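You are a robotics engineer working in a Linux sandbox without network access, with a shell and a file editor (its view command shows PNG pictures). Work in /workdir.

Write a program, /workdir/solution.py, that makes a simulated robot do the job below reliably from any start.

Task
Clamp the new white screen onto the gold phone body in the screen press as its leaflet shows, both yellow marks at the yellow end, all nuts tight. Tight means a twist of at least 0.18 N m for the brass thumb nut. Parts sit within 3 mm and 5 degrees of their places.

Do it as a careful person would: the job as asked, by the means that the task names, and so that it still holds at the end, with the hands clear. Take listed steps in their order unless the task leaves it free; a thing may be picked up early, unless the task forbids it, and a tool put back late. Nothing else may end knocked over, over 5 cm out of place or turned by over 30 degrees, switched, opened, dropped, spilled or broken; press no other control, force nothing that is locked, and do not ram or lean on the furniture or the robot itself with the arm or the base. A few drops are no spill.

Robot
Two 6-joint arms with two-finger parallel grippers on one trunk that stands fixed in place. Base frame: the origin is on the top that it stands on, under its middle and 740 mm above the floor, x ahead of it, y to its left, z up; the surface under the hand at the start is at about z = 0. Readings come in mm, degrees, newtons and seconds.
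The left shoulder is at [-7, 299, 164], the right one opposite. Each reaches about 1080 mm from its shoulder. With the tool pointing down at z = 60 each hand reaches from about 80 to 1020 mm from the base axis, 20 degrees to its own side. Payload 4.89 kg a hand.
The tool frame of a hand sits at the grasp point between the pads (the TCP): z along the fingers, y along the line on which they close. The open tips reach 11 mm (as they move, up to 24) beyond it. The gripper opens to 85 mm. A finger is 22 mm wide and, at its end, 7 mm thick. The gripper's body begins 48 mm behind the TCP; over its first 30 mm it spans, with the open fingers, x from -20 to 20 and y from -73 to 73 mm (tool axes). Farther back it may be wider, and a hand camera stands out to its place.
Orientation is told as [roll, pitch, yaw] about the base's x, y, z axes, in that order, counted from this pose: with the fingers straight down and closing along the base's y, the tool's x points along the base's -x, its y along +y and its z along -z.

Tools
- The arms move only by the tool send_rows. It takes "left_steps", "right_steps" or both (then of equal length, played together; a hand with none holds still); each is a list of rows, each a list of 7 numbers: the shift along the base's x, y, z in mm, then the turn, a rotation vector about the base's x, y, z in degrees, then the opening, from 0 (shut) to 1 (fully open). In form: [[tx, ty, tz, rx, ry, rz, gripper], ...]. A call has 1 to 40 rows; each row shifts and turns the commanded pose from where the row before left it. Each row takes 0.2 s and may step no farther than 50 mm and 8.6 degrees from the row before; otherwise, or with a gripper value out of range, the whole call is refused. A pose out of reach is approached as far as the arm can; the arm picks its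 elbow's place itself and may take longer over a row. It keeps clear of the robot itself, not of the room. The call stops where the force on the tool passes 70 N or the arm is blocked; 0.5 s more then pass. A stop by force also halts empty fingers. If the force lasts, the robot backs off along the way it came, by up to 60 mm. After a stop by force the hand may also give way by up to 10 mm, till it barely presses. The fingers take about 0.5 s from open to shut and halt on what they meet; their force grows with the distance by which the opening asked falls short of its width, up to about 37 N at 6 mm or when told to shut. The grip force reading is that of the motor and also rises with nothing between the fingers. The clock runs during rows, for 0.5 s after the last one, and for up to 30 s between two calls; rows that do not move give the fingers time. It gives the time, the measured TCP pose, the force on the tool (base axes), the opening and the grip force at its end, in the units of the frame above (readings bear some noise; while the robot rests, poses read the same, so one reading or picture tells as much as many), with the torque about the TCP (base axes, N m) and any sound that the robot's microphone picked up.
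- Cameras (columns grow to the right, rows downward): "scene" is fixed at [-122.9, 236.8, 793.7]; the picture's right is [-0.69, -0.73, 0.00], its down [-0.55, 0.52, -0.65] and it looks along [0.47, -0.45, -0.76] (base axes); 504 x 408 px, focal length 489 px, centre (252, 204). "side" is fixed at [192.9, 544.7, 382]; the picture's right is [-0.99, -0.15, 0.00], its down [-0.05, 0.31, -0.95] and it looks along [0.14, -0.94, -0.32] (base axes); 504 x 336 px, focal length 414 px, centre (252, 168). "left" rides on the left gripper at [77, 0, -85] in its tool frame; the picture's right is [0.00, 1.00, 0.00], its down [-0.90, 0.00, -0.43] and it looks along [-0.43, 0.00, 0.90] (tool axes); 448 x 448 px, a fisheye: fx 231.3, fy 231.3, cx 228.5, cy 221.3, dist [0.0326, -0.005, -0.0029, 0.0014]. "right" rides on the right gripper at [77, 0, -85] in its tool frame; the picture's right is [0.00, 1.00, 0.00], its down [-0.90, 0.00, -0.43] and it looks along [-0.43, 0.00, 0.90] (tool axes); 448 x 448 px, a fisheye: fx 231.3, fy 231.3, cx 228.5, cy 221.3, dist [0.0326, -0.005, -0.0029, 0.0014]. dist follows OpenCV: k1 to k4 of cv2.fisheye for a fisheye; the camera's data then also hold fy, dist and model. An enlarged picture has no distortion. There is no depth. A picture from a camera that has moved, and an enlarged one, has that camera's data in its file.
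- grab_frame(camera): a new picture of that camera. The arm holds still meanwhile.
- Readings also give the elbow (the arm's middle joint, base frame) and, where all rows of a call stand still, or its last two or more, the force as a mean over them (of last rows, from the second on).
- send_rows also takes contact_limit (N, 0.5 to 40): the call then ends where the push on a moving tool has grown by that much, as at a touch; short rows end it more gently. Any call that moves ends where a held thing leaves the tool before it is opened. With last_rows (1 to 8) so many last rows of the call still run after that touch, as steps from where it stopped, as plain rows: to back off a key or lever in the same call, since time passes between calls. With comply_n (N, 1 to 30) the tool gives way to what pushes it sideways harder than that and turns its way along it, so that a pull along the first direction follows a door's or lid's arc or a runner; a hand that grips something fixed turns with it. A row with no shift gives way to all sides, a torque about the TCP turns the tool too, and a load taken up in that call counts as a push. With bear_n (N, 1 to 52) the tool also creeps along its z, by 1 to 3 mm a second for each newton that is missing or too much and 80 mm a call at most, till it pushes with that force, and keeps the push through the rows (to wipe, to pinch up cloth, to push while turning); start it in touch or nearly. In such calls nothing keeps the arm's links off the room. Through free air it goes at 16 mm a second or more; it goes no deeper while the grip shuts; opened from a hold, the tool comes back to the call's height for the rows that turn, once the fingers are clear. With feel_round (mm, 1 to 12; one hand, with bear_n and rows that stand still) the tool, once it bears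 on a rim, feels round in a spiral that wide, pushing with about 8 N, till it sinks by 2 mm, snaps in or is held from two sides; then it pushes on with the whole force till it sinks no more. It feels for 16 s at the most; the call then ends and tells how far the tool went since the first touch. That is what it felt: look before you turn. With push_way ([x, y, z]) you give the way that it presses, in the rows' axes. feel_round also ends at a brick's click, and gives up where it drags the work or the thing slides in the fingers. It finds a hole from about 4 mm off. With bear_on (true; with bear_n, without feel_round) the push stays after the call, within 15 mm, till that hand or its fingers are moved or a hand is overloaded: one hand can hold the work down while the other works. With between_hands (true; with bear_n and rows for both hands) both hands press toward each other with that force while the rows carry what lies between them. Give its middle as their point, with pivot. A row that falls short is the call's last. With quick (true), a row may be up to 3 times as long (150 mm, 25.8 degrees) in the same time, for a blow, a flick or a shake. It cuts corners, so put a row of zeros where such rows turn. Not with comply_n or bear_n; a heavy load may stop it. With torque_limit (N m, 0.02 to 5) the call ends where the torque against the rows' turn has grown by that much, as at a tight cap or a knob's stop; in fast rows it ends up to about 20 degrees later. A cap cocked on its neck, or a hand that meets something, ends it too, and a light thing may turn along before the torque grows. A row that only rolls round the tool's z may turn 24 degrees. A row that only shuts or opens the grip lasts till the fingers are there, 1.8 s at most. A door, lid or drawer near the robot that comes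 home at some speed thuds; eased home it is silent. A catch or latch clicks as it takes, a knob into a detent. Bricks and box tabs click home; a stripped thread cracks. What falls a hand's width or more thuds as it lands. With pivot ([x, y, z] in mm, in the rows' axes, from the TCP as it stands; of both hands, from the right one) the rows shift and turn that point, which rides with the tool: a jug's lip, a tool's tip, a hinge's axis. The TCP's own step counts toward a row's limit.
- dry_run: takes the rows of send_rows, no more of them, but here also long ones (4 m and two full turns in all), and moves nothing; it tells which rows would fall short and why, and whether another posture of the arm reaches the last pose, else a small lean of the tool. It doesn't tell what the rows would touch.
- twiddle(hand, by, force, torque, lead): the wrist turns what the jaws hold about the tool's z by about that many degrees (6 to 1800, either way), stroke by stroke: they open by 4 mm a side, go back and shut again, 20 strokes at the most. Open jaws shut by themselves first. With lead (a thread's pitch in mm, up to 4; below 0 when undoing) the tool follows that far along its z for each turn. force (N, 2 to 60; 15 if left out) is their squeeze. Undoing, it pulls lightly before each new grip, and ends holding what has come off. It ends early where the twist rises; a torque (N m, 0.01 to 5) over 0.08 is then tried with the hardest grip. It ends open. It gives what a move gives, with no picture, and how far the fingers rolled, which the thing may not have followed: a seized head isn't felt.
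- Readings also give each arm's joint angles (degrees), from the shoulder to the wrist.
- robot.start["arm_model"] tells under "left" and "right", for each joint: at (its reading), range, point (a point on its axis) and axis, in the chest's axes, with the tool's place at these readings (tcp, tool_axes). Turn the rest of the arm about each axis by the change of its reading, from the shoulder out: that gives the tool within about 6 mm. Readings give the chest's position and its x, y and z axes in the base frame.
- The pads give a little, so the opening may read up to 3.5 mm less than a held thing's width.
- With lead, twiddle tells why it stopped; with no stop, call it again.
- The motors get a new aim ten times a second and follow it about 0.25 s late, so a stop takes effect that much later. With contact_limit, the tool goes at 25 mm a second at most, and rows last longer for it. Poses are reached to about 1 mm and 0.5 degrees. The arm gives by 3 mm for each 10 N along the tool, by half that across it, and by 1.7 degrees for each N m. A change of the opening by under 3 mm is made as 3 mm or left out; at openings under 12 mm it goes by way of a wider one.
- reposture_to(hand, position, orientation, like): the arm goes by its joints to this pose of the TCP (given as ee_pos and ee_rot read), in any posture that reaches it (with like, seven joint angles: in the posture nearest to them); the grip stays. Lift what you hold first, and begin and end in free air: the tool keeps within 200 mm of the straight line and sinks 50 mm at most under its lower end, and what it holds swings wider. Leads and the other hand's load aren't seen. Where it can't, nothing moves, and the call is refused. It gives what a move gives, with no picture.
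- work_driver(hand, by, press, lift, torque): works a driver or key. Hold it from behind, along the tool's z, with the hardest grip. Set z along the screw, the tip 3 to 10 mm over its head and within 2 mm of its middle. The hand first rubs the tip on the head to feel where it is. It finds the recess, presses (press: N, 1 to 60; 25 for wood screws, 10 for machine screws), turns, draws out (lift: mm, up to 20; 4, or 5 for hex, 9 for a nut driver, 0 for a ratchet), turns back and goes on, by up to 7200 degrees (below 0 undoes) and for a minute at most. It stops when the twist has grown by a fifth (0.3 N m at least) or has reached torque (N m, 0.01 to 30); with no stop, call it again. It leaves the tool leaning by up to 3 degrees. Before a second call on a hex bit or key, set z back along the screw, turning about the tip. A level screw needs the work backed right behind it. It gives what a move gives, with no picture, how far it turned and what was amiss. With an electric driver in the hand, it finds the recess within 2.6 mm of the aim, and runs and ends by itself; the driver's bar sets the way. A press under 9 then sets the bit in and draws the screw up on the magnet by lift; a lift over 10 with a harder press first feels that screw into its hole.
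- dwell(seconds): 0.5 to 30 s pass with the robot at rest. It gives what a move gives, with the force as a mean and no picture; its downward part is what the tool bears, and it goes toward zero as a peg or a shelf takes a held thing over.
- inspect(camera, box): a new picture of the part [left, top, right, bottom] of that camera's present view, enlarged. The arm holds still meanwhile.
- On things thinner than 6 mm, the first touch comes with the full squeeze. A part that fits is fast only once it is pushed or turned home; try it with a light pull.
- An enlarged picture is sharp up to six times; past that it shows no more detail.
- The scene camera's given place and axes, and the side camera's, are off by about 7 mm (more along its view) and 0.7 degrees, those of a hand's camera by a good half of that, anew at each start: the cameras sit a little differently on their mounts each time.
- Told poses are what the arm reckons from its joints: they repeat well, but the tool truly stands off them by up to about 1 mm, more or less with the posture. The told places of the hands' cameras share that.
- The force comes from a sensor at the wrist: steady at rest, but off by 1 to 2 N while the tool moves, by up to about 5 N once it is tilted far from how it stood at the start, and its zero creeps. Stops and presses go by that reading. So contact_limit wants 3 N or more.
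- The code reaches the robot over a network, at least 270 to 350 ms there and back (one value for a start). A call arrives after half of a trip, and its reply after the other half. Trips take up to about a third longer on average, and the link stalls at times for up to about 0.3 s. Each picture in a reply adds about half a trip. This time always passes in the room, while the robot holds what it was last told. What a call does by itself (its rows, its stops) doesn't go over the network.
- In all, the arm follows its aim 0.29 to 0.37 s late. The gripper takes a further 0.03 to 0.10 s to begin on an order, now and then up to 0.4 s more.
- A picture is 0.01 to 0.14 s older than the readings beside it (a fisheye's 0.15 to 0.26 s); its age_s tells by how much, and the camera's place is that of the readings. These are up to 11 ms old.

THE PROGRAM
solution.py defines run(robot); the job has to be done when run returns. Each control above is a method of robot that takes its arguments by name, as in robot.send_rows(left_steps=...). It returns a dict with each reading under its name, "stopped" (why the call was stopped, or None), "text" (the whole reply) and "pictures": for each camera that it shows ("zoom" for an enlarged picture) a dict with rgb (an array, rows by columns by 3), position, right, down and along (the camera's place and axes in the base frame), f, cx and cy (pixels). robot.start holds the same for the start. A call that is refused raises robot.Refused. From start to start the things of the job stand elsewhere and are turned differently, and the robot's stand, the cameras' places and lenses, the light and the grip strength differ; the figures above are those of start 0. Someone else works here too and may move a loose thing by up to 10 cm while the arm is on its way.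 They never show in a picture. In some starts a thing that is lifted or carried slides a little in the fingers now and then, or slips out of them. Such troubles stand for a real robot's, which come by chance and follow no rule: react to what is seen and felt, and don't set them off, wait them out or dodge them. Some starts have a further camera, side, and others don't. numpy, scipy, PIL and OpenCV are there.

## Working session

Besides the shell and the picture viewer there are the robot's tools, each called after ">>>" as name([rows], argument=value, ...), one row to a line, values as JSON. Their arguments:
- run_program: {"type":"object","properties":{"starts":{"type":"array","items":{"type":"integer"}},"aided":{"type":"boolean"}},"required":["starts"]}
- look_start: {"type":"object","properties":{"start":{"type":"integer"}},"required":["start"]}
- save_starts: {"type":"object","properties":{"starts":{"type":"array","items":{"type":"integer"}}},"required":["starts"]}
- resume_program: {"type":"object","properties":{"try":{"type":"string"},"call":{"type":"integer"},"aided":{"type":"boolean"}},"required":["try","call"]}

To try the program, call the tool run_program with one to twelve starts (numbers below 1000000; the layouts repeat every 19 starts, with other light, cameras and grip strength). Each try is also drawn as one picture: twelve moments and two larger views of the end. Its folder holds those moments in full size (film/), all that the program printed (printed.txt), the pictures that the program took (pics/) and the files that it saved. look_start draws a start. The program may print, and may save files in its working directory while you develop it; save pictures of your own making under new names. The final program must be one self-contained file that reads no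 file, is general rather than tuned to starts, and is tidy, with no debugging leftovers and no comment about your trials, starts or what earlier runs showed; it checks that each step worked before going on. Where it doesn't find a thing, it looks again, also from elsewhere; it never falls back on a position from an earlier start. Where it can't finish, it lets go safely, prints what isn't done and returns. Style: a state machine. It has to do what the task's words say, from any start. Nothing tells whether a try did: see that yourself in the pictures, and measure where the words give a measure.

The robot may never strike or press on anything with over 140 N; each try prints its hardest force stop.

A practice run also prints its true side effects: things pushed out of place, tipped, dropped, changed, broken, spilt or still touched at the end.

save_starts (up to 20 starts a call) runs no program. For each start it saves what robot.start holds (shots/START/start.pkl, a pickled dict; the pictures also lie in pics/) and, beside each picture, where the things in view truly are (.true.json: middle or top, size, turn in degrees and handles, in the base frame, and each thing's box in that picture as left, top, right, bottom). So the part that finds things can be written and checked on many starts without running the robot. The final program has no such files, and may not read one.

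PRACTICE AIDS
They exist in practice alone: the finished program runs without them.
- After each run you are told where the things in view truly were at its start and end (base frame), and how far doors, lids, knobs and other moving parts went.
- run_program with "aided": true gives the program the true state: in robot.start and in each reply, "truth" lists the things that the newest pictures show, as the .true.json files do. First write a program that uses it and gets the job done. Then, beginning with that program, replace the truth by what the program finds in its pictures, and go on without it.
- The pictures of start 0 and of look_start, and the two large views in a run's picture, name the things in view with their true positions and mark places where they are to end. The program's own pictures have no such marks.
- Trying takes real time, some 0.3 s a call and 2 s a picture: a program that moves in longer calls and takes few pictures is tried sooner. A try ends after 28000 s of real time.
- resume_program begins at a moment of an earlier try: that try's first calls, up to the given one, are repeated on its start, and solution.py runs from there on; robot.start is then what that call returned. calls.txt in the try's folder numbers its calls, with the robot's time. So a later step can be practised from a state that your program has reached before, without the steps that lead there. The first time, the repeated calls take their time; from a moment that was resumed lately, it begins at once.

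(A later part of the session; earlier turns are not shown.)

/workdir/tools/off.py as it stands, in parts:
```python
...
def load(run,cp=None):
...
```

>>> run_program(starts=[9,10,11,12,13,14,15,16], aided=true)

```text
start 9: the program ran to its end; ended at 2083 s after 666 calls; force stops 0; side effects: none; picture: runs/027_start9/film.png
truly, at the start (base frame, mm): gold phone body middle [249.0, -109.0, 4.0], turned -110.0 degrees; new white screen middle [239.0, -222.0, 15.0], turned -96.0 degrees; red pressure plate middle [395.0, -175.0, 17.0], turned 0.0 degrees; orange buffer middle [127.0, -323.0, 8.0], turned 0.0 degrees; orange buffer middle [210.0, -290.0, 8.0], turned 92.0 degrees; orange buffer middle [174.0, -400.0, 8.0], turned -154.0 degrees; orange buffer middle [58.0, -107.0, 8.0], turned -166.0 degrees; brass thumb nut middle [308.0, -338.0, 7.0], turned 84.0 degrees; brass thumb nut middle [304.0, -427.0, 7.0], turned -97.0 degrees; brass thumb nut middle [374.0, -317.0, 7.0], turned 122.0 degrees; brass thumb nut middle [437.0, -352.0, 7.0], turned 139.0 degrees; screen press leaflet middle [569.0, -145.0, 133.0], turned -90.0 degrees; folded orange t-shirt middle [220.0, -662.0, 29.0], turned -89.0 degrees; folded orange t-shirt middle [227.0, -659.0, 9.0], turned -91.0 degrees; screen rest middle [239.0, -222.0, 7.0], turned -96.0 degrees; rear housing middle [306.0, 270.0, 14.0], turned -90.0 degrees
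truly, at the end (base frame, mm): gold phone body middle [307.0, 10.0, 18.0], turned -90.0 degrees; new white screen middle [306.0, 10.0, 22.0], turned -90.0 degrees; red pressure plate middle [306.0, 11.0, 40.0], turned 90.0 degrees; orange buffer middle [256.0, 56.0, 40.0], turned 8.0 degrees; orange buffer middle [356.0, 56.0, 40.0], turned 114.0 degrees; orange buffer middle [256.0, -35.0, 40.0], turned -106.0 degrees; brass thumb nut middle [256.0, -36.0, 55.0], turned 116.0 degrees; brass thumb nut middle [356.0, 56.0, 55.0], turned -55.0 degrees; brass thumb nut middle [356.0, -36.0, 55.0], turned 119.0 degrees; brass thumb nut middle [256.0, 56.0, 55.0], turned 156.0 degrees; rear housing middle [306.0, 270.0, 14.0], turned -90.0 degrees; bar phone leaflet middle [570.0, 415.0, 133.0], turned -90.0 degrees; steel inner frame middle [366.0, 395.0, 4.0], turned -90.0 degrees; screen rest middle [239.0, -222.0, 7.0], turned -96.0 degrees; number keypad middle [366.0, 555.0, 3.0], turned -90.0 degrees; screen press leaflet middle [569.0, -145.0, 133.0], turned -90.0 degrees
lay body: the gold phone body is not in the hand as it should be
The screen is clamped.

start 10: the program ran to its end; ended at 2016 s after 669 calls; force stops 0; side effects: none; picture: runs/027_start10/film.png
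truly, at the start (base frame, mm): gold phone body middle [150.0, -98.0, 4.0], turned -67.0 degrees; new white screen middle [189.0, -213.0, 15.0], turned -81.0 degrees; red pressure plate middle [451.0, -220.0, 17.0], turned 0.0 degrees; orange buffer middle [399.0, -114.0, 8.0], turned 122.0 degrees; orange buffer middle [486.0, -396.0, 8.0], turned -135.0 degrees; orange buffer middle [463.0, -121.0, 8.0], turned -90.0 degrees; orange buffer middle [305.0, -427.0, 8.0], turned -55.0 degrees; brass thumb nut middle [288.0, -261.0, 7.0], turned -104.0 degrees; brass thumb nut middle [368.0, -339.0, 7.0], turned -150.0 degrees; brass thumb nut middle [323.0, -213.0, 7.0], turned 80.0 degrees; brass thumb nut middle [434.0, -369.0, 7.0], turned 86.0 degrees; screen press leaflet middle [619.0, -195.0, 133.0], turned -90.0 degrees; folded orange t-shirt middle [270.0, -712.0, 29.0], turned -89.0 degrees; folded orange t-shirt middle [277.0, -709.0, 9.0], turned -91.0 degrees
truly, at the end (base frame, mm): gold phone body middle [357.0, -40.0, 18.0], turned -90.0 degrees; new white screen middle [356.0, -40.0, 22.0], turned -90.0 degrees; red pressure plate middle [357.0, -40.0, 40.0], turned 90.0 degrees; orange buffer middle [306.0, 6.0, 40.0], turned 78.0 degrees; orange buffer middle [306.0, -87.0, 40.0], turned -84.0 degrees; orange buffer middle [406.0, -85.0, 40.0], turned -81.0 degrees; orange buffer middle [406.0, 7.0, 40.0], turned 5.0 degrees; brass thumb nut middle [306.0, -86.0, 55.0], turned -113.0 degrees; brass thumb nut middle [406.0, -86.0, 55.0], turned -106.0 degrees; brass thumb nut middle [406.0, 6.0, 55.0], turned -129.0 degrees; brass thumb nut middle [306.0, 6.0, 55.0], turned 118.0 degrees; rear housing middle [356.0, 220.0, 14.0], turned -90.0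 degrees; bar phone leaflet middle [620.0, 365.0, 133.0], turned -90.0 degrees; screen rest middle [189.0, -213.0, 7.0], turned -81.0 degrees; steel inner frame middle [416.0, 345.0, 4.0], turned -90.0 degrees; number keypad middle [416.0, 505.0, 3.0], turned -90.0 degrees
put nut: the right arm did not arrive (stopped in row 6 (right hand): the held thing left the tool; the commanded pose is now the measured one)
put nut: the fingers met something on their way down
put nut: the brass thumb nut is no longer where it was
The screen is clamped.

start 11: the program ran to its end; ended at 1812 s after 583 calls; force stops 0; side effects: none; picture: runs/027_start11/film.png
truly, at the start (base frame, mm): gold phone body middle [198.0, -97.0, 4.0], turned -87.0 degrees; new white screen middle [307.0, -269.0, 15.0], turned -86.0 degrees; red pressure plate middle [451.0, -220.0, 17.0], turned 0.0 degrees; orange buffer middle [417.0, -441.0, 8.0], turned 67.0 degrees; orange buffer middle [287.0, -471.0, 8.0], turned -15.0 degrees; orange buffer middle [132.0, -264.0, 8.0], turned -128.0 degrees; orange buffer middle [343.0, -475.0, 8.0], turned 141.0 degrees; brass thumb nut middle [254.0, -355.0, 7.0], turned -165.0 degrees; brass thumb nut middle [311.0, -406.0, 7.0], turned 101.0 degrees; brass thumb nut middle [448.0, -332.0, 7.0], turned 26.0 degrees; brass thumb nut middle [360.0, -338.0, 7.0], turned 95.0 degrees; screen press leaflet middle [619.0, -195.0, 133.0], turned -90.0 degrees; folded orange t-shirt middle [270.0, -712.0, 29.0], turned -89.0 degrees; folded orange t-shirt middle [277.0, -709.0, 9.0], turned -91.0 degrees; screen rest middle [307.0, -269.0, 7.0], turned -86.0 degrees
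truly, at the end (base frame, mm): gold phone body middle [357.0, -40.0, 18.0], turned -90.0 degrees; new white screen middle [356.0, -40.0, 22.0], turned -90.0 degrees; red pressure plate middle [356.0, -39.0, 40.0], turned 90.0 degrees; orange buffer middle [306.0, -85.0, 40.0], turned 127.0 degrees; orange buffer middle [406.0, -86.0, 40.0], turned 59.0 degrees; orange buffer middle [306.0, 7.0, 40.0], turned -141.0 degrees; orange buffer middle [407.0, 6.0, 40.0], turned -144.0 degrees; brass thumb nut middle [406.0, -86.0, 55.0], turned -154.0 degrees; brass thumb nut middle [306.0, 6.0, 55.0], turned 142.0 degrees; brass thumb nut middle [406.0, 6.0, 55.0], turned 20.0 degrees; brass thumb nut middle [306.0, -86.0, 55.0], turned 91.0 degrees; rear housing middle [356.0, 220.0, 14.0], turned -90.0 degrees; bar phone leaflet middle [620.0, 365.0, 133.0], turned -90.0 degrees; steel inner frame middle [416.0, 345.0, 4.0], turned -90.0 degrees; number keypad middle [416.0, 505.0, 3.0], turned -90.0 degrees; call key strip middle [346.0, 505.0, 3.0], turned -90.0 degrees
The screen is clamped.

start 12: the program ran to its end; ended at 1657 s after 537 calls; force stops 0; side effects: none; picture: runs/027_start12/film.png
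truly, at the start (base frame, mm): gold phone body middle [198.0, -87.0, 4.0], turned -141.0 degrees; new white screen middle [176.0, -255.0, 15.0], turned -53.0 degrees; red pressure plate middle [205.0, -444.0, 17.0], turned -105.0 degrees; orange buffer middle [347.0, -463.0, 8.0], turned -11.0 degrees; orange buffer middle [451.0, -344.0, 8.0], turned 112.0 degrees; orange buffer middle [476.0, -415.0, 8.0], turned -18.0 degrees; orange buffer middle [294.0, -211.0, 8.0], turned -10.0 degrees; brass thumb nut middle [303.0, -335.0, 7.0], turned -108.0 degrees; brass thumb nut middle [336.0, -418.0, 7.0], turned -89.0 degrees; brass thumb nut middle [377.0, -297.0, 7.0], turned -168.0 degrees; brass thumb nut middle [415.0, -413.0, 7.0], turned -113.0 degrees; screen press leaflet middle [610.0, -186.0, 133.0], turned -89.0 degrees; folded orange t-shirt middle [270.0, -712.0, 29.0], turned -89.0 degrees; screen rest middle [176.0, -255.0, 7.0], turned -53.0 degrees; rear housing middle [356.0, 220.0, 14.0], turned -90.0 degrees; folded orange t-shirt middle [277.0, -709.0, 9.0], turned -91.0 degrees
truly, at the end (base frame, mm): gold phone body middle [357.0, -40.0, 18.0], turned -90.0 degrees; new white screen middle [356.0, -40.0, 22.0], turned -90.0 degrees; red pressure plate middle [356.0, -39.0, 40.0], turned -90.0 degrees; orange buffer middle [406.0, 7.0, 40.0], turned 50.0 degrees; orange buffer middle [306.0, -86.0, 40.0], turned 146.0 degrees; orange buffer middle [306.0, 6.0, 40.0], turned 42.0 degrees; orange buffer middle [406.0, -85.0, 40.0], turned 7.0 degrees; brass thumb nut middle [406.0, -86.0, 55.0], turned -108.0 degrees; brass thumb nut middle [306.0, 6.0, 55.0], turned -42.0 degrees; brass thumb nut middle [306.0, -86.0, 55.0], turned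 -157.0 degrees; brass thumb nut middle [406.0, 6.0, 55.0], turned -102.0 degrees; rear housing middle [356.0, 220.0, 14.0], turned -90.0 degrees; bar phone leaflet middle [620.0, 365.0, 133.0], turned -90.0 degrees; steel inner frame middle [416.0, 345.0, 4.0], turned -90.0 degrees; number keypad middle [416.0, 505.0, 3.0], turned -90.0 degrees; call key strip middle [346.0, 505.0, 3.0], turned -90.0 degrees
The screen is clamped.

start 13: the program ran to its end; ended at 1787 s after 577 calls; force stops 0; side effects: none; picture: runs/027_start13/film.png
truly, at the start (base frame, mm): gold phone body middle [176.0, -95.0, 4.0], turned -115.0 degrees; new white screen middle [296.0, -270.0, 15.0], turned -90.0 degrees; red pressure plate middle [441.0, -171.0, 17.0], turned -175.0 degrees; orange buffer middle [240.0, -199.0, 8.0], turned 47.0 degrees; orange buffer middle [205.0, -355.0, 8.0], turned 101.0 degrees; orange buffer middle [404.0, -455.0, 8.0], turned -28.0 degrees; orange buffer middle [373.0, -331.0, 8.0], turned -69.0 degrees; brass thumb nut middle [323.0, -376.0, 7.0], turned -72.0 degrees; brass thumb nut middle [345.0, -452.0, 7.0], turned -20.0 degrees; brass thumb nut middle [428.0, -275.0, 7.0], turned 107.0 degrees; brass thumb nut middle [384.0, -400.0, 7.0], turned 18.0 degrees; screen press leaflet middle [619.0, -195.0, 133.0], turned -90.0 degrees; screen rest middle [296.0, -270.0, 7.0], turned -90.0 degrees; folded orange t-shirt middle [270.0, -712.0, 29.0], turned -89.0 degrees; folded orange t-shirt middle [277.0, -709.0, 9.0], turned -91.0 degrees; rear housing middle [356.0, 220.0, 14.0], turned -90.0 degrees
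truly, at the end (base frame, mm): gold phone body middle [357.0, -40.0, 18.0], turned -90.0 degrees; new white screen middle [356.0, -40.0, 22.0], turned -90.0 degrees; red pressure plate middle [355.0, -39.0, 40.0], turned -90.0 degrees; orange buffer middle [407.0, -85.0, 40.0], turned 50.0 degrees; orange buffer middle [307.0, 6.0, 40.0], turned 136.0 degrees; orange buffer middle [407.0, 6.0, 40.0], turned 31.0 degrees; orange buffer middle [307.0, -86.0, 40.0], turned -35.0 degrees; brass thumb nut middle [306.0, 6.0, 55.0], turned -45.0 degrees; brass thumb nut middle [406.0, -86.0, 55.0], turned 8.0 degrees; brass thumb nut middle [406.0, 6.0, 55.0], turned 109.0 degrees; brass thumb nut middle [306.0, -86.0, 55.0], turned 32.0 degrees; rear housing middle [356.0, 220.0, 14.0], turned -90.0 degrees; bar phone leaflet middle [620.0, 365.0, 133.0], turned -90.0 degrees; steel inner frame middle [416.0, 345.0, 4.0], turned -90.0 degrees; number keypad middle [416.0, 505.0, 3.0], turned -90.0 degrees; call key strip middle [346.0, 505.0, 3.0], turned -90.0 degrees
The screen is clamped.

start 14: the program ran to its end; ended at 1820 s after 559 calls; force stops 0; side effects: none; picture: runs/027_start14/film.png
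truly, at the start (base frame, mm): gold phone body middle [200.0, -13.0, 4.0], turned -120.0 degrees; new white screen middle [303.0, -222.0, 15.0], turned -89.0 degrees; red pressure plate middle [104.0, -185.0, 17.0], turned 9.0 degrees; orange buffer middle [284.0, -126.0, 8.0], turned -12.0 degrees; orange buffer middle [561.0, -372.0, 8.0], turned -146.0 degrees; orange buffer middle [340.0, -104.0, 8.0], turned -50.0 degrees; orange buffer middle [226.0, -288.0, 8.0], turned -62.0 degrees; brass thumb nut middle [398.0, -237.0, 7.0], turned 85.0 degrees; brass thumb nut middle [351.0, -367.0, 7.0], turned -98.0 degrees; brass thumb nut middle [373.0, -303.0, 7.0], turned 92.0 degrees; brass thumb nut middle [444.0, -328.0, 7.0], turned 59.0 degrees; screen press leaflet middle [569.0, -69.0, 133.0], turned -81.0 degrees; folded orange t-shirt middle [270.0, -662.0, 29.0], turned -89.0 degrees; screen rest middle [303.0, -222.0, 7.0], turned -89.0 degrees; folded orange t-shirt middle [277.0, -659.0, 9.0], turned -91.0 degrees
truly, at the end (base frame, mm): gold phone body middle [357.0, 10.0, 18.0], turned -90.0 degrees; new white screen middle [356.0, 10.0, 22.0], turned -90.0 degrees; red pressure plate middle [357.0, 10.0, 40.0], turned 90.0 degrees; orange buffer middle [307.0, -35.0, 40.0], turned -2.0 degrees; orange buffer middle [306.0, 56.0, 40.0], turned -111.0 degrees; orange buffer middle [406.0, -36.0, 40.0], turned -54.0 degrees; orange buffer middle [406.0, 56.0, 40.0], turned -22.0 degrees; brass thumb nut middle [406.0, -36.0, 55.0], turned 69.0 degrees; brass thumb nut middle [406.0, 56.0, 55.0], turned -59.0 degrees; brass thumb nut middle [306.0, -36.0, 55.0], turned 129.0 degrees; brass thumb nut middle [306.0, 56.0, 55.0], turned 84.0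 degrees; rear housing middle [356.0, 270.0, 14.0], turned -90.0 degrees; screen press leaflet middle [569.0, -69.0, 133.0], turned -81.0 degrees; bar phone leaflet middle [620.0, 415.0, 133.0], turned -90.0 degrees; steel inner frame middle [416.0, 395.0, 4.0], turned -90.0 degrees; screen rest middle [303.0, -222.0, 7.0], turned -89.0 degrees
lay body: the gold phone body is no longer where it was
The screen is clamped.

start 15: the program ran to its end; ended at 1724 s after 568 calls; force stops 0; side effects: none; picture: runs/027_start15/film.png
truly, at the start (base frame, mm): gold phone body middle [275.0, -146.0, 4.0], turned -88.0 degrees; new white screen middle [292.0, -241.0, 15.0], turned -68.0 degrees; red pressure plate middle [447.0, -182.0, 17.0], turned -1.0 degrees; orange buffer middle [181.0, -263.0, 8.0], turned 65.0 degrees; orange buffer middle [488.0, -304.0, 8.0], turned 113.0 degrees; orange buffer middle [118.0, -304.0, 8.0], turned 168.0 degrees; orange buffer middle [189.0, -443.0, 8.0], turned -75.0 degrees; brass thumb nut middle [303.0, -320.0, 7.0], turned 98.0 degrees; brass thumb nut middle [336.0, -448.0, 7.0], turned 10.0 degrees; brass thumb nut middle [413.0, -344.0, 7.0], turned 63.0 degrees; brass thumb nut middle [458.0, -458.0, 7.0], turned 115.0 degrees; folded orange t-shirt middle [270.0, -712.0, 29.0], turned -89.0 degrees; folded orange t-shirt middle [277.0, -709.0, 9.0], turned -91.0 degrees; screen press leaflet middle [619.0, -195.0, 133.0], turned -90.0 degrees; rear housing middle [356.0, 220.0, 14.0], turned -90.0 degrees; screen rest middle [292.0, -241.0, 7.0], turned -68.0 degrees
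truly, at the end (base frame, mm): gold phone body middle [356.0, -40.0, 18.0], turned -90.0 degrees; new white screen middle [356.0, -40.0, 22.0], turned -90.0 degrees; red pressure plate middle [357.0, -40.0, 40.0], turned 90.0 degrees; orange buffer middle [307.0, -86.0, 40.0], turned 50.0 degrees; orange buffer middle [407.0, 6.0, 40.0], turned 145.0 degrees; orange buffer middle [407.0, -85.0, 40.0], turned -52.0 degrees; orange buffer middle [306.0, 7.0, 40.0], turned 151.0 degrees; brass thumb nut middle [306.0, 6.0, 55.0], turned 120.0 degrees; brass thumb nut middle [306.0, -86.0, 55.0], turned 41.0 degrees; brass thumb nut middle [406.0, -86.0, 55.0], turned 63.0 degrees; brass thumb nut middle [406.0, 6.0, 55.0], turned 143.0 degrees; rear housing middle [356.0, 220.0, 14.0], turned -90.0 degrees; screen rest middle [292.0, -241.0, 7.0], turned -68.0 degrees; bar phone leaflet middle [620.0, 365.0, 133.0], turned -90.0 degrees; number keypad middle [416.0, 505.0, 3.0], turned -90.0 degrees; steel inner frame middle [416.0, 345.0, 4.0], turned -90.0 degrees
The screen is clamped.

start 16: the program ran to its end; ended at 1742 s after 542 calls; force stops 0; side effects: none; picture: runs/027_start16/film.png
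truly, at the start (base frame, mm): gold phone body middle [245.0, -163.0, 4.0], turned -128.0 degrees; new white screen middle [212.0, -288.0, 15.0], turned -82.0 degrees; red pressure plate middle [442.0, -218.0, 17.0], turned 6.0 degrees; orange buffer middle [338.0, -199.0, 8.0], turned 30.0 degrees; orange buffer middle [454.0, -319.0, 8.0], turned 132.0 degrees; orange buffer middle [89.0, -265.0, 8.0], turned -16.0 degrees; orange buffer middle [185.0, -407.0, 8.0], turned 99.0 degrees; brass thumb nut middle [364.0, -362.0, 7.0], turned 77.0 degrees; brass thumb nut middle [316.0, -368.0, 7.0], turned 86.0 degrees; brass thumb nut middle [333.0, -413.0, 7.0], turned -157.0 degrees; brass thumb nut middle [400.0, -440.0, 7.0], turned -101.0 degrees; screen press leaflet middle [619.0, -195.0, 133.0], turned -90.0 degrees; rear housing middle [356.0, 220.0, 14.0], turned -90.0 degrees; screen rest middle [212.0, -288.0, 7.0], turned -82.0 degrees; folded orange t-shirt middle [270.0, -712.0, 29.0], turned -89.0 degrees
truly, at the end (base frame, mm): gold phone body middle [357.0, -40.0, 18.0], turned -90.0 degrees; new white screen middle [356.0, -40.0, 22.0], turned -90.0 degrees; red pressure plate middle [356.0, -40.0, 40.0], turned 90.0 degrees; orange buffer middle [406.0, 6.0, 40.0], turned 51.0 degrees; orange buffer middle [307.0, -86.0, 40.0], turned 168.0 degrees; orange buffer middle [306.0, 5.0, 40.0], turned -24.0 degrees; orange buffer middle [407.0, -86.0, 40.0], turned -67.0 degrees; brass thumb nut middle [306.0, -86.0, 55.0], turned 93.0 degrees; brass thumb nut middle [306.0, 6.0, 55.0], turned 116.0 degrees; brass thumb nut middle [406.0, -86.0, 55.0], turned -135.0 degrees; brass thumb nut middle [406.0, 6.0, 55.0], turned -73.0 degrees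; rear housing middle [356.0, 220.0, 14.0], turned -90.0 degrees; bar phone leaflet middle [620.0, 365.0, 133.0], turned -90.0 degrees; steel inner frame middle [416.0, 345.0, 4.0], turned -90.0 degrees; number keypad middle [416.0, 505.0, 3.0], turned -90.0 degrees; call key strip middle [346.0, 505.0, 3.0], turned -90.0 degrees
The screen is clamped.
```

```bash
cd /workdir; ls runs/027_start9 | head -30 | tr '\n' ' '; echo; sed -n '/== lay_body/,/== lay_screen/p' runs/027_start9/notes.txt | cut -c1-200; echo; sed -n '/== tighten/,$p' runs/027_start9/notes.txt | cut -c1-220; for s in 9 10 11 12 13 14 15 16; do echo $s $(grep -h "  take" runs/027_start$s/notes.txt | awk '{for(i=1;i<=NF;i++) if($i=="w") printf "%s/%s ", $(i+1), $(i+2)}'); done
```

```text
calls.txt cp_129.pkl cp_165.pkl cp_195.pkl cp_234.pkl cp_28.pkl cp_293.pkl cp_327.pkl cp_385.pkl cp_451.pkl cp_480.pkl cp_512.pkl cp_551.pkl cp_65.pkl cp_657.pkl film film.png log.pkl notes.txt pics printed.txt solution.py 
== lay_body call 28 t 61.7
recognise gold phone body False [0.9, 0.91] [250.0, -108.04, 0.0, 0.0, 0.0, -20.0]
  measured [249.95, -108.22, 0.15, 0.87, 0.02, -19.5] 1.0 1.0
  look gold phone body False [-0.52, -0.4, -0.02, 0.19, 0.11, 0.01] 1.0
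  take gold phone body [249.1, -108.5, 20.8, 0.2, 0.1, -19.5] [0.2, -0.05, 0.16, -0.2, -0.1, 0.01] w 58.0 22.7 [-0.6, 0.4, 0.6]
  look gold phone body False [-0.2, -0.15, -0.25, 0.17, 0.05, 0.01] 1.0
  lowered [-0.23, 0.07, 2.25, 0.07, -0.05, -0.2] [0.0, -0.3, 0.9]
  felt [1.97, -2.73, 2.55, 0.07, -0.15, 0.0] [-0.3, 1.6, 1.0] stopped in row 2 (right hand): it sank and bears again, or is held from two sides; the commanded pose is now the measured one
  look gold phone body False [0.0, 0.06, -0.45, 0.7, 2.83, 0.04] 1.0
  lowered [-0.27, 0.17, 2.64, -0.03, 0.08, 0.01] [0.2, -0.1, 1.0]
  felt [-0.07, 2.37, 2.64, 0.17, 0.38, -0.69] [-3.0, -4.4, 9.0] None
  look gold phone body False [-1.2, 0.24, -0.15, 1.3, 1.71, 0.56] 0.59
lay body: the gold phone body is not in the hand as it should be
  staged [0.69, -0.01, 0.34, -0.33, -0.42, 0.13]
== lay_body call 65 t 161.9
  look gold phone body False [-0.74, -0.51, 6.61, 0.74, 0.56, -0.19] 0.12
  look gold phone body False [0.0, 0.0, 0.0, 0.0, 0.0, 0.0] 0.0
  look gold phone body False [-0.45, 1.85, 0.9, 0.8, 0.69, -0.28] 0.08
seen nut:0.92@305,-428 nut:0.91@308,-339 buffer:0.90@211,-290 nut:0.90@374,-318 body:0.89@392,-480 screen:0.89@240,-221 nut:0.87@437,-354 plate:0.86@395,-177 buffer:0.85@178,-402 buffer:0.82@60,-107 b
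recognise gold phone body False [0.89, 0.88] [394.06, -478.86, -0.0, 0.0, 0.0, -9.0]
  measured [393.99, -478.87, 0.09, -0.03, 0.31, -9.73] 1.0 1.0
  look gold phone body False [-0.35, -0.18, -0.2, 0.08, 0.08, -0.0] 1.0
  take gold phone body [393.8, -479.3, 20.7, 0.2, 0.2, -9.9] [-0.14, 0.3, 0.26, -0.2, -0.2, 0.17] w 58.0 22.7 [-0.5, -0.6, 1.2]
  look gold phone body False [-0.12, -0.44, -0.36, 0.04, 0.04, -0.01] 1.0
  lowered [-0.85, -0.32, 2.54, 0.14, 0.14, 0.33] [-0.1, -0.2, 0.9]
  felt [0.45, -1.32, 2.74, 0.64, 0.24, 0.23] [2.0, 8.0, 6.4] None
  look gold phone body False [-0.08, 0.02, -2.31, 0.09, -0.28, -0.04] 1.0
  lowered [0.25, -0.14, -0.07, 0.03, 0.16, 0.19] [0.2, -0.7, 1.3]
  look gold phone body False [0.88, 0.35, -0.4, 0.8, -0.07, 0.29] 1.0
== lay_screen call 129 t 313.6

== tighten call 551 t 1726.7
  twiddle [356.8, 56.6, 74.7, 0.3, 0.0, 25.7] 8.0 [0.6, -0.7, 0.7] the twist at the wrist rose to the torque asked for
  twiddle [256.4, -35.5, 75.1, -0.1, 0.0, 28.1] 1.0 [0.6, -1.0, 0.9] the twist at the wrist rose to the torque asked for
  twiddle [356.7, -35.4, 74.4, 0.0, 0.3, 16.0] 17.0 [0.4, -1.4, 0.9] the twist at the wrist rose to the torque asked for
  twiddle [256.2, 56.6, 73.3, -0.1, -0.1, 65.8] 39.0 [0.4, -0.5, 1.1] the twist at the wrist rose to the torque asked for
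  twiddle [356.7, 56.6, 75.1, 0.1, 0.0, 19.0] 18.0 [0.0, -1.2, 0.7] the twist at the wrist rose to the torque asked for
  twiddle [256.3, -35.5, 73.4, 0.1, 0.0, 57.6] 40.0 [0.5, -1.3, 1.0] the twist at the wrist rose to the torque asked for
  twiddle [356.7, -35.8, 73.4, 0.0, 0.1, 12.4] 19.0 [0.5, -1.2, 1.7] the twist at the wrist rose to the torque asked for
  twiddle [256.3, 56.6, 75.2, 0.1, 0.1, 45.7] 51.0 [0.6, -0.9, 0.7] the twist at the wrist rose to the torque asked for
  twiddle [356.3, 56.8, 73.5, 0.0, -0.2, 58.2] 40.0 [0.7, -1.0, 0.7] the twist at the wrist rose to the torque asked for
  twiddle [256.5, -35.4, 73.3, -0.1, 0.1, 50.8] 40.0 [0.5, -1.7, 0.6] the twist at the wrist rose to the torque asked for
  twiddle [356.2, -35.4, 73.4, 0.1, -0.1, 6.6] 20.0 [0.8, -1.5, 1.2] the twist at the wrist rose to the torque asked for
  twiddle [256.3, 56.6, 74.9, 0.0, 0.0, 43.1] 8.0 [0.4, -0.9, 0.7] the twist at the wrist rose to the torque asked for
== review call 657 t 2067.1
  look brass thumb nut False [-0.84, -1.94, 3.47, -2.41, 1.38, 0.0] 0.94
  look brass thumb nut False [0.21, -0.02, -0.15, 0.12, -0.3, 0.0] 0.96
  look brass thumb nut False [-0.72, -1.66, 3.11, -1.3, 0.96, -0.0] 0.96
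  look brass thumb nut False [0.29, -1.5, 2.29, -3.34, -1.59, 0.0] 0.96
The screen is clamped.
9 58.0/22.7 58.0/22.7 55.2/21.6 28.0/20.9 14.8/15.8 15.2/16.3 15.2/16.0 15.6/17.0 16.0/17.5 16.0/17.3 23.6/26.6 23.6/26.2 24.4/26.6 25.2/21.7 24.8/26.4
10 58.1/21.0 55.4/24.3 28.1/24.7 15.2/18.0 15.2/17.3 15.6/16.6 15.6/16.5 23.8/24.7 23.8/24.3 23.8/25.0 25.4/24.6 23.8/24.7 25.0/24.1 24.6/24.8
11 58.0/41.8 55.2/41.3 27.6/33.5 16.1/17.2 16.1/16.4 15.1/20.3 16.1/16.8 24.4/33.1 24.8/37.1 23.6/28.5 23.6/28.7 25.2/35.5 25.2/34.6
12 58.1/26.8 55.1/25.8 27.5/28.8 15.3/17.1 15.3/17.4 15.0/17.4 16.0/19.3 25.2/32.1 23.5/26.2 24.8/32.2 24.5/32.6
13 58.1/19.6 55.2/20.0 28.1/19.3 16.1/18.9 14.9/18.6 15.1/17.9 16.1/19.0 23.5/18.9 24.7/23.4 24.7/19.8 24.7/20.5
14 58.0/16.9 55.2/16.8 27.9/21.0 14.8/20.4 16.0/20.9 16.0/21.3 16.0/21.2 24.8/20.4 25.2/17.5 24.8/18.2 23.7/19.9
15 58.1/23.8 55.4/29.0 28.1/24.0 14.8/15.4 15.2/15.0 15.6/18.9 15.2/18.9 25.0/28.6 25.4/23.1 23.8/27.9 25.0/28.5
16 58.0/25.0 55.2/23.4 28.0/25.5 14.8/16.3 16.0/19.1 16.0/19.0 15.2/17.4 23.6/29.4 25.2/29.0 25.2/24.2 24.4/29.0
```

View /workdir/runs/027_start10/film.png

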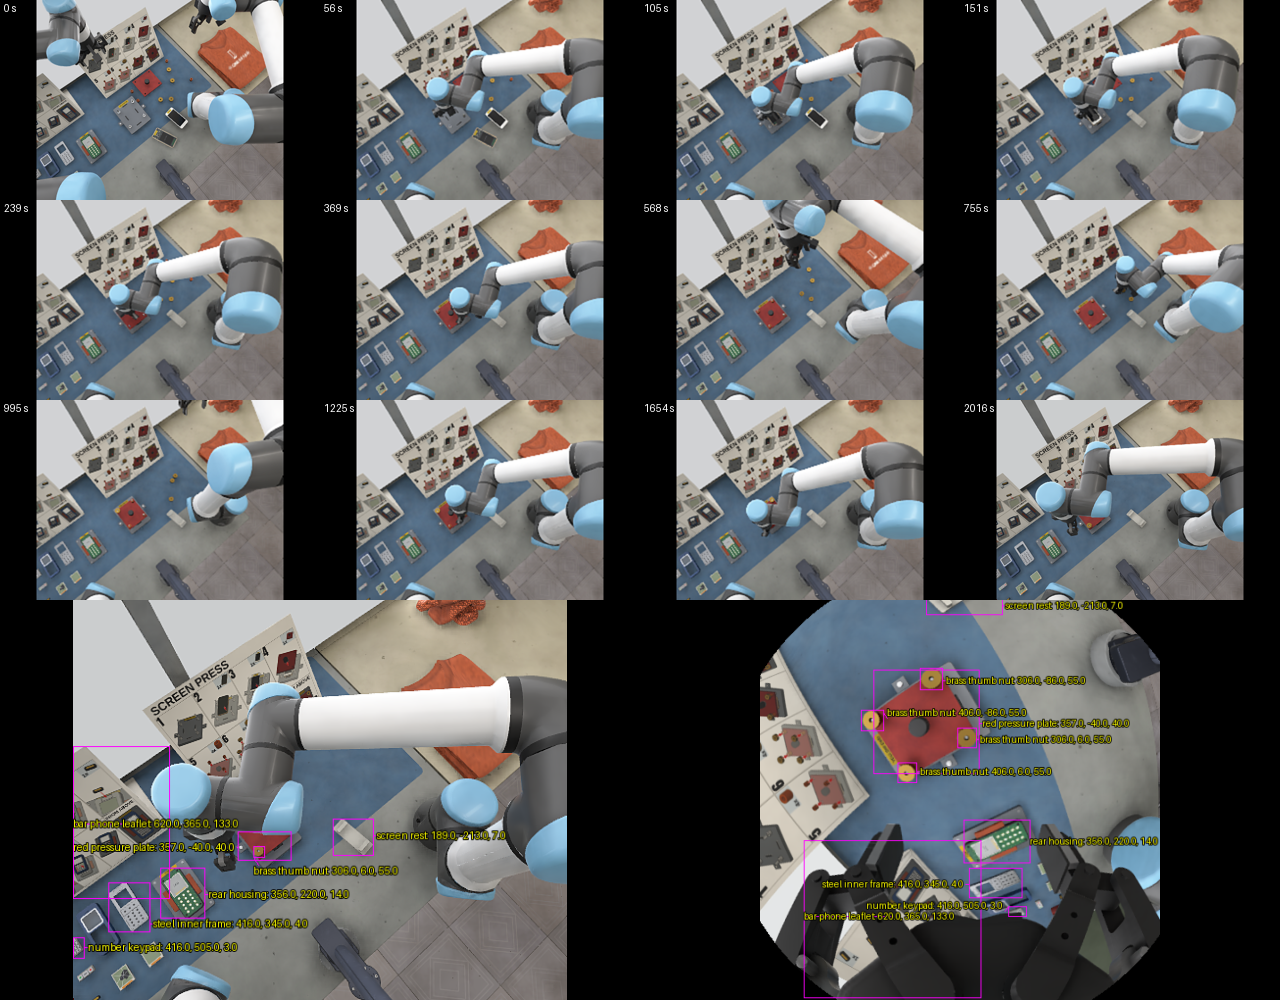

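```bash
cd /workdir && cat > tools/turns.py <<'EOF'
import pickle,sys,numpy as np
for run in sys.argv[1:]:
    st,log=pickle.load(open(f'/workdir/runs/{run}/log.pkl','rb'))
    last={}; out=[]; pend=None
    for i,(n,k,o) in enumerate(log):
        if n=='twiddle': pend=(k['torque'],np.array(o['right_ee_pos'][:2]),o.get('fingers rolled'),o['right_grasp_force'])
        for t in o.get('truth') or []:
            if t['name']=='brass thumb nut' and t['centre'][2]>50:
                key=(round(t['centre'][0]/20),round(t['centre'][1]/20))
                if pend and n!='twiddle' and np.hypot(*(pend[1]-t['centre'][:2]))<8:
                    if pend[0]>0.1 and key in last: out.append(f"{(last[key]-t['yaw']+90)%360-90:.0f}({pend[2]:.0f})")
                    pend=None
                if not(pend and np.hypot(*(pend[1]-t['centre'][:2]))<8): last[key]=t['yaw']
    print(run,' | '.join(' '.join(out[i:i+4]) for i in range(0,len(out),4)))
EOF
python3 tools/turns.py $(ls runs | grep ^027); for r in runs/026* runs/027*; do echo $r $(grep -h "^press" $r/notes.txt | cut -c1-60) $(sed -n '/== lay_body/,/== lay_screen/p' $r/notes.txt | grep -h "lowered" | cut -d']' -f1); done
```

```text
027_start10 14(0) 23(8) 25(18) 21(8) | 12(51) 10(20) 7(8) 10(41) | 1(8) 5(42) 3(18) 7(41)
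027_start11 16(9) 10(14) 16(8) 19(8) | 11(38) 11(8) 12(16) 16(1) | 10(0) 20(5) -3(20) 3(8)
027_start12 28(9) 15(1) 26(10) 27(10) | 5(19) 15(20) 5(19) 2(10) | 5(20) 5(28) 2(21) 2(16)
027_start13 17(9) 26(9) 18(19) 25(19) | 16(42) 7(19) 12(42) 7(9) | 4(331) 2(34) 3(151) 4(19)
027_start14 16(8) 23(8) 13(8) 13(8) | 12(18) 9(8) 13(41) 13(18) | 3(172) 4(331) 0(41) 1(44)
027_start15 15(40) 23(9) 16(9) 18(9) | 18(53) 5(8) 9(19) 11(42) | 3(1) 5(9) 8(42) 3(35)
027_start16 16(8) 12(14) 14(8) 17(8) | 16(40) 20(41) 15(50) 13(20) | 7(51) 4(0) 7(0) 8(50)
027_start9 23(8) 14(1) 27(17) 17(39) | 7(18) 17(40) 5(19) 21(51) | 6(40) 8(40) 4(20) 1(8)
runs/026_start3 press 0.87 7 [355.63, -39.99, 0.0, 0.0, 0.0, 0.19] 1.0 [3.99 lowered [0.32, 0.12, 1.63, 0.04, -0.0, 0.09
runs/026_start4 press 0.89 7 [356.17, -39.26, 0.0, 0.0, 0.0, 0.12] 1.0 [2.83 lowered [-0.02, 0.05, 2.07, 0.13, -0.09, 0.29
runs/026_start5 press 0.85 7 [306.02, 9.83, 0.0, 0.0, 0.0, 0.0] 1.0 [-0.35, lowered [-0.01, 0.07, 1.45, 0.06, 0.18, 0.02
runs/026_start6 press 0.88 7 [355.91, -239.86, 0.0, 0.0, 0.0, 0.15] 1.0 [-2. lowered [0.17, 0.24, 0.85, -0.34, -0.1, 0.1
runs/026_start7 press 0.87 7 [355.73, -40.0, 0.0, 0.0, 0.0, 0.12] 1.0 [0.15, lowered [-0.08, -0.41, 1.47, -0.18, 0.12, 0.09
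runs/026_start8 press 0.89 7 [306.14, -139.05, 0.0, 0.0, 0.0, 0.3] 1.0 [3.82 lowered [0.2, -0.33, 0.99, -0.32, 0.14, 0.08
runs/027_start10 press 0.85 7 [355.52, -40.39, 0.0, 0.0, 0.0, 0.12] 1.0 [-5.0 lowered [0.19, 0.05, 1.71, 0.1, 0.05, -0.21
runs/027_start11 press 0.87 7 [355.9, -39.81, 0.0, 0.0, 0.0, -0.05] 1.0 [-1.3 lowered [0.41, 0.19, 1.55, 0.07, -0.02, -0.13
runs/027_start12 press 0.88 7 [356.27, -39.29, -0.0, 0.0, 0.0, 0.16] 1.0 [-2. lowered [0.09, 0.28, 1.49, 0.07, 0.09, 0.12
runs/027_start13 press 0.86 7 [355.73, -39.76, 0.0, 0.0, 0.0, 0.06] 1.0 [-0.7 lowered [-0.16, 0.19, 1.49, -0.03, 0.27, -0.07
runs/027_start14 press 0.85 7 [355.56, 9.78, -0.0, 0.0, 0.0, 0.15] 1.0 [-1.59 lowered [0.07, 0.47, 2.14, -0.13, 0.04, -0.1
runs/027_start15 press 0.86 7 [355.98, -40.06, -0.0, 0.0, 0.0, 0.05] 1.0 [-1. lowered [0.06, -0.06, 0.53, 0.07, -0.06, -0.24
runs/027_start16 press 0.91 7 [356.12, -39.74, 0.0, 0.0, 0.0, 0.01] 1.0 [3.93 lowered [0.47, -0.08, 1.38, 0.07, 0.04, -0.18
runs/027_start9 press 0.88 7 [306.35, 10.53, 0.0, 0.0, 0.0, 0.13] 1.0 [-1.16 lowered [-0.23, 0.07, 2.25, 0.07, -0.05, -0.2 lowered [-0.27, 0.17, 2.64, -0.03, 0.08, 0.01 lowered [-0.85, -0.32, 2.54, 0.14, 0.14, 0.33 lowered [0.25, -0.14, -0.07, 0.03, 0.16, 0.19
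```

```bash
cd /workdir && python3 - <<'EOF'
import pickle,numpy as np
st,log=pickle.load(open('/workdir/runs/027_start9/log.pkl','rb'))
for i,(n,k,o) in enumerate(log):
    if 38<=i+1<=62 or 100<=i+1<=128:
        if 'right_ee_pos' not in o: continue
        b=[t for t in o.get('truth') or [] if t['name']=='gold phone body']
        print(i+1,n[:4],{x:v for x,v in k.items() if 'steps' not in x},o['right_ee_pos'],o['right_ee_rot'],o['right_ft_force'],o['right_wrist_torque'],o['right_width'],(b[0]['centre'],b[0]['yaw']) if b else '',(o['stopped'] or '')[28:70])
EOF
```

```text
38 send {} [248.4, -108.5, 55.9] [0.2, 0.1, -19.5] [0.2, -0.1, 0.2] [0.02, 0.02, 0.01] 68.0 ([249.0, -109.0, 4.0], -110.0) 
39 send {'contact_limit': 7.0} [247.8, -107.9, 26.6] [0.2, 0.1, -19.5] [0.1, -0.8, 0.9] [0.12, 0.0, 0.02] 68.0 ([249.0, -109.0, 4.0], -110.0) 
40 send {'contact_limit': 5.0} [247.7, -107.8, 20.6] [0.2, 0.1, -19.5] [-0.4, 0.1, 0.3] [-0.01, -0.06, 0.01] 68.0 ([249.0, -109.0, 4.0], -110.0) 
41 send {} [247.7, -107.8, 20.7] [0.2, 0.1, -19.5] [-0.1, 0.0, 0.7] [0.0, -0.03, 0.01] 68.0 ([249.0, -109.0, 4.0], -110.0) 
42 send {} [249.2, -108.5, 20.7] [0.2, 0.1, -19.5] [0.1, -0.1, 0.6] [0.02, 0.01, 0.01] 68.0 ([249.0, -109.0, 4.0], -110.0) 
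43 send {} [249.1, -108.5, 20.8] [0.2, 0.1, -19.5] [-0.6, 0.4, 0.6] [-0.04, -0.07, 0.02] 58.0 ([249.0, -109.0, 4.0], -110.0) 
44 send {} [249.5, -108.6, 56.7] [0.2, 0.1, -19.5] [0.2, 0.3, -0.9] [-0.03, 0.01, -0.01] 58.0 ([249.0, -109.0, 39.0], -110.0) 
45 send {} [306.1, 10.7, 59.8] [0.2, 0.0, -0.1] [0.0, -0.2, 0.1] [0.03, 0.0, 0.01] 58.0 ([306.0, 10.0, 43.0], -90.0) 
47 send {} [306.2, 10.7, 38.9] [0.1, 0.0, -0.1] [0.1, 0.1, 0.1] [-0.01, -0.01, 0.03] 58.0 ([306.0, 10.0, 22.0], -90.0) 
48 send {} [306.5, 10.8, 39.9] [0.1, 0.0, 0.4] [0.1, -0.4, -0.4] [0.05, 0.0, 0.02] 58.0 ([306.0, 10.0, 22.0], -90.0) 
49 send {} [306.5, 10.8, 39.5] [0.1, 0.0, -0.1] [0.3, -0.3, -0.4] [0.05, 0.04, 0.01] 58.0 ([306.0, 10.0, 22.0], -90.0) 
50 send {'contact_limit': 5.0} [306.1, 10.8, 37.3] [0.1, 0.0, -0.1] [0.0, -0.3, 0.9] [0.03, -0.03, 0.0] 58.0 ([306.0, 10.0, 20.0], -90.0) d): the force on the tool changed by as mu
51 send {'bear_n': 8.0, 'feel_round': 3.0, 'push_way': [0.0, 0.0, -1.0]} [308.3, 8.0, 37.6] [0.1, -0.1, 0.1] [-0.3, 1.6, 1.0] [-0.05, -0.03, -0.01] 58.0 ([308.0, 8.0, 20.0], -90.0) ): it sank and bears again, or is held fro
52 send {} [306.3, 10.1, 60.0] [0.1, -0.1, 0.2] [0.3, -0.2, -0.2] [0.03, 0.02, 0.01] 58.0 ([307.0, 10.0, 42.0], -90.0) 
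54 send {} [305.1, 10.9, 39.4] [-0.8, -2.7, 0.1] [0.3, 0.1, -0.1] [0.0, 0.03, 0.03] 58.0 ([306.0, 10.0, 22.0], -90.0) 
55 send {'contact_limit': 5.0} [305.0, 11.1, 38.1] [-0.7, -2.7, 0.1] [0.2, -0.1, 1.0] [0.07, 0.03, 0.02] 58.0 ([306.0, 10.0, 20.0], -90.0) ): the force on the tool changed by as muc
56 send {'bear_n': 8.0, 'feel_round': 3.0, 'push_way': [0.0, 0.0, -1.0]} [305.2, 13.3, 38.1] [-0.5, -2.4, -0.6] [-3.0, -4.4, 9.0] [0.23, 0.1, 0.14] 58.0 ([306.0, 13.0, 20.0], -91.0) 
57 send {} [306.3, 11.4, 58.1] [-0.6, -3.0, 0.9] [0.4, -0.3, -0.3] [0.04, 0.05, 0.02] 58.0 ([311.0, 11.0, 39.0], -89.0) 
59 send {} [306.3, 11.4, 58.2] [-0.6, -3.0, 0.9] [0.5, -0.3, 0.1] [0.05, 0.07, 0.03] 58.0 ([311.0, 11.0, 40.0], -89.0) 
60 send {} [388.9, -477.5, 39.1] [-0.8, -2.9, -9.9] [0.3, -0.2, -0.3] [0.04, 0.05, 0.03] 58.0 ([393.0, -478.0, 21.0], -100.0) 
61 send {'contact_limit': 4.0} [389.6, -477.6, 21.8] [-1.0, -3.2, -9.9] [0.4, 0.1, 1.4] [-0.02, 0.1, 0.03] 58.0 ([394.0, -478.0, 4.0], -100.0) d): the force on the tool changed by as mu
62 send {} [389.8, -477.7, 21.9] [-0.9, -2.9, -9.9] [0.5, -0.4, 0.9] [0.09, 0.05, 0.02] 68.4 ([394.0, -479.0, 4.0], -100.0) 
100 send {} [393.8, -479.3, 20.7] [0.2, 0.2, -9.9] [-0.5, -0.6, 1.2] [0.09, -0.07, 0.02] 58.0 ([393.0, -479.0, 4.0], -100.0) 
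101 send {} [393.8, -479.0, 56.0] [0.2, 0.2, -9.9] [0.3, -0.5, -0.7] [0.1, 0.03, 0.0] 58.0 ([393.0, -479.0, 39.0], -100.0) 
102 send {} [306.6, 10.3, 59.9] [0.3, 0.6, -0.1] [-0.3, -0.5, 0.2] [0.07, -0.04, 0.02] 58.0 ([306.0, 10.0, 43.0], -90.0) 
104 send {} [306.7, 10.4, 39.2] [0.3, 0.6, -0.1] [0.0, -0.6, 0.4] [0.11, 0.02, 0.02] 58.0 ([306.0, 10.0, 22.0], -90.0) 
105 send {} [306.7, 10.4, 39.3] [0.3, 0.6, -0.1] [0.2, -0.5, 0.0] [0.1, 0.02, 0.01] 58.0 ([306.0, 10.0, 22.0], -90.0) 
106 send {} [307.2, 11.1, 39.1] [0.3, 0.6, -0.1] [0.0, -0.5, 0.5] [0.1, 0.01, 0.02] 58.0 ([307.0, 11.0, 22.0], -90.0) 
107 send {} [307.2, 11.1, 39.1] [0.3, 0.6, -0.1] [0.1, -0.6, 0.1] [0.13, 0.03, 0.02] 58.0 ([307.0, 11.0, 22.0], -90.0) 
108 send {} [306.0, 10.8, 39.6] [0.3, 0.6, -0.1] [0.0, -0.9, -0.5] [0.15, 0.0, 0.01] 58.0 ([305.0, 10.0, 22.0], -90.0) 
109 send {} [306.2, 10.6, 39.4] [0.3, 0.6, -0.1] [0.4, -0.6, -0.1] [0.1, 0.06, 0.01] 58.0 ([306.0, 10.0, 22.0], -90.0) 
110 send {} [306.7, 10.0, 39.2] [0.3, 0.6, -0.1] [-0.2, -0.3, 0.0] [0.06, -0.03, 0.0] 58.0 ([307.0, 10.0, 22.0], -90.0) 
111 send {} [307.5, 11.0, 38.8] [0.3, 0.6, -0.1] [-0.3, -0.3, 0.2] [0.06, -0.05, 0.01] 58.0 ([307.0, 11.0, 21.0], -90.0) 
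112 send {} [306.6, 11.4, 39.7] [0.3, 0.6, -0.1] [0.0, -0.4, 0.2] [0.08, -0.01, 0.0] 58.0 ([306.0, 11.0, 22.0], -90.0) 
113 send {} [306.2, 10.4, 39.4] [0.3, 0.6, -0.1] [0.4, -0.9, 0.3] [0.15, 0.04, 0.01] 58.0 ([306.0, 10.0, 22.0], -90.0) 
114 send {'contact_limit': 5.0} [305.8, 10.4, 37.6] [0.3, 0.3, 0.3] [-0.1, -0.2, 0.9] [0.05, -0.04, 0.02] 58.0 ([305.0, 10.0, 20.0], -90.0) d): the force on the tool changed by as mu
115 send {'bear_n': 8.0, 'feel_round': 3.0, 'push_way': [0.0, 0.0, -1.0]} [307.1, 9.4, 37.8] [0.8, 0.4, 0.2] [2.0, 8.0, 6.4] [0.03, -0.04, 0.04] 58.0 ([307.0, 9.0, 18.0], -90.0) 
116 send {} [305.9, 8.6, 56.9] [0.0, 0.2, 1.0] [-0.1, -0.1, 0.2] [0.03, 0.0, 0.02] 58.0 ([305.0, 8.0, 37.0], -89.0) 
118 send {} [306.7, 10.3, 41.4] [0.0, 0.5, -0.3] [0.0, -0.8, 0.1] [0.15, -0.01, 0.02] 58.0 ([306.0, 10.0, 22.0], -90.0) 
119 send {} [306.9, 11.1, 41.1] [0.0, 0.5, -0.3] [-0.1, -0.8, 0.0] [0.12, -0.02, 0.01] 58.0 ([307.0, 11.0, 21.0], -90.0) 
120 send {} [307.1, 11.0, 42.0] [0.0, 0.6, 0.2] [-0.1, -1.2, 0.0] [0.19, -0.02, 0.01] 58.0 ([307.0, 11.0, 22.0], -90.0) 
121 send {} [307.1, 11.0, 41.9] [0.0, 0.6, 0.2] [-0.4, -0.5, -0.3] [0.09, -0.06, 0.01] 58.0 ([307.0, 11.0, 22.0], -90.0) 
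122 send {} [306.9, 10.2, 41.8] [0.0, 0.6, -0.3] [-0.2, -0.6, -0.3] [0.12, -0.03, 0.01] 58.0 ([306.0, 10.0, 22.0], -90.0) 
123 send {} [306.9, 10.2, 41.7] [0.0, 0.6, -0.3] [-0.5, -0.6, 0.4] [0.12, -0.08, 0.01] 58.0 ([306.0, 10.0, 22.0], -90.0) 
124 send {} [306.2, 11.1, 41.1] [0.0, 0.6, 0.2] [0.1, -0.2, -0.1] [0.07, 0.01, 0.01] 58.0 ([306.0, 11.0, 21.0], -90.0) 
125 send {} [306.9, 10.6, 41.5] [0.0, 0.6, 0.2] [-0.5, -0.4, 0.0] [0.08, -0.08, 0.01] 58.0 ([306.0, 10.0, 22.0], -90.0) 
126 send {'contact_limit': 5.0} [307.1, 10.6, 37.3] [0.1, 0.6, 0.2] [0.2, -0.7, 1.3] [0.19, 0.03, 0.03] 58.0 ([307.0, 11.0, 18.0], -90.0) d): the force on the tool changed by as mu
127 send {} [307.1, 10.6, 37.2] [0.1, 0.6, 0.2] [0.3, -0.7, 0.8] [0.16, 0.06, 0.02] 68.0 ([307.0, 11.0, 18.0], -90.0) 
128 send {} [307.1, 10.9, 72.7] [0.1, 0.6, 0.2] [-0.1, -0.6, 0.2] [0.11, -0.02, 0.0] 68.0 ([307.0, 11.0, 18.0], -90.0) 
```

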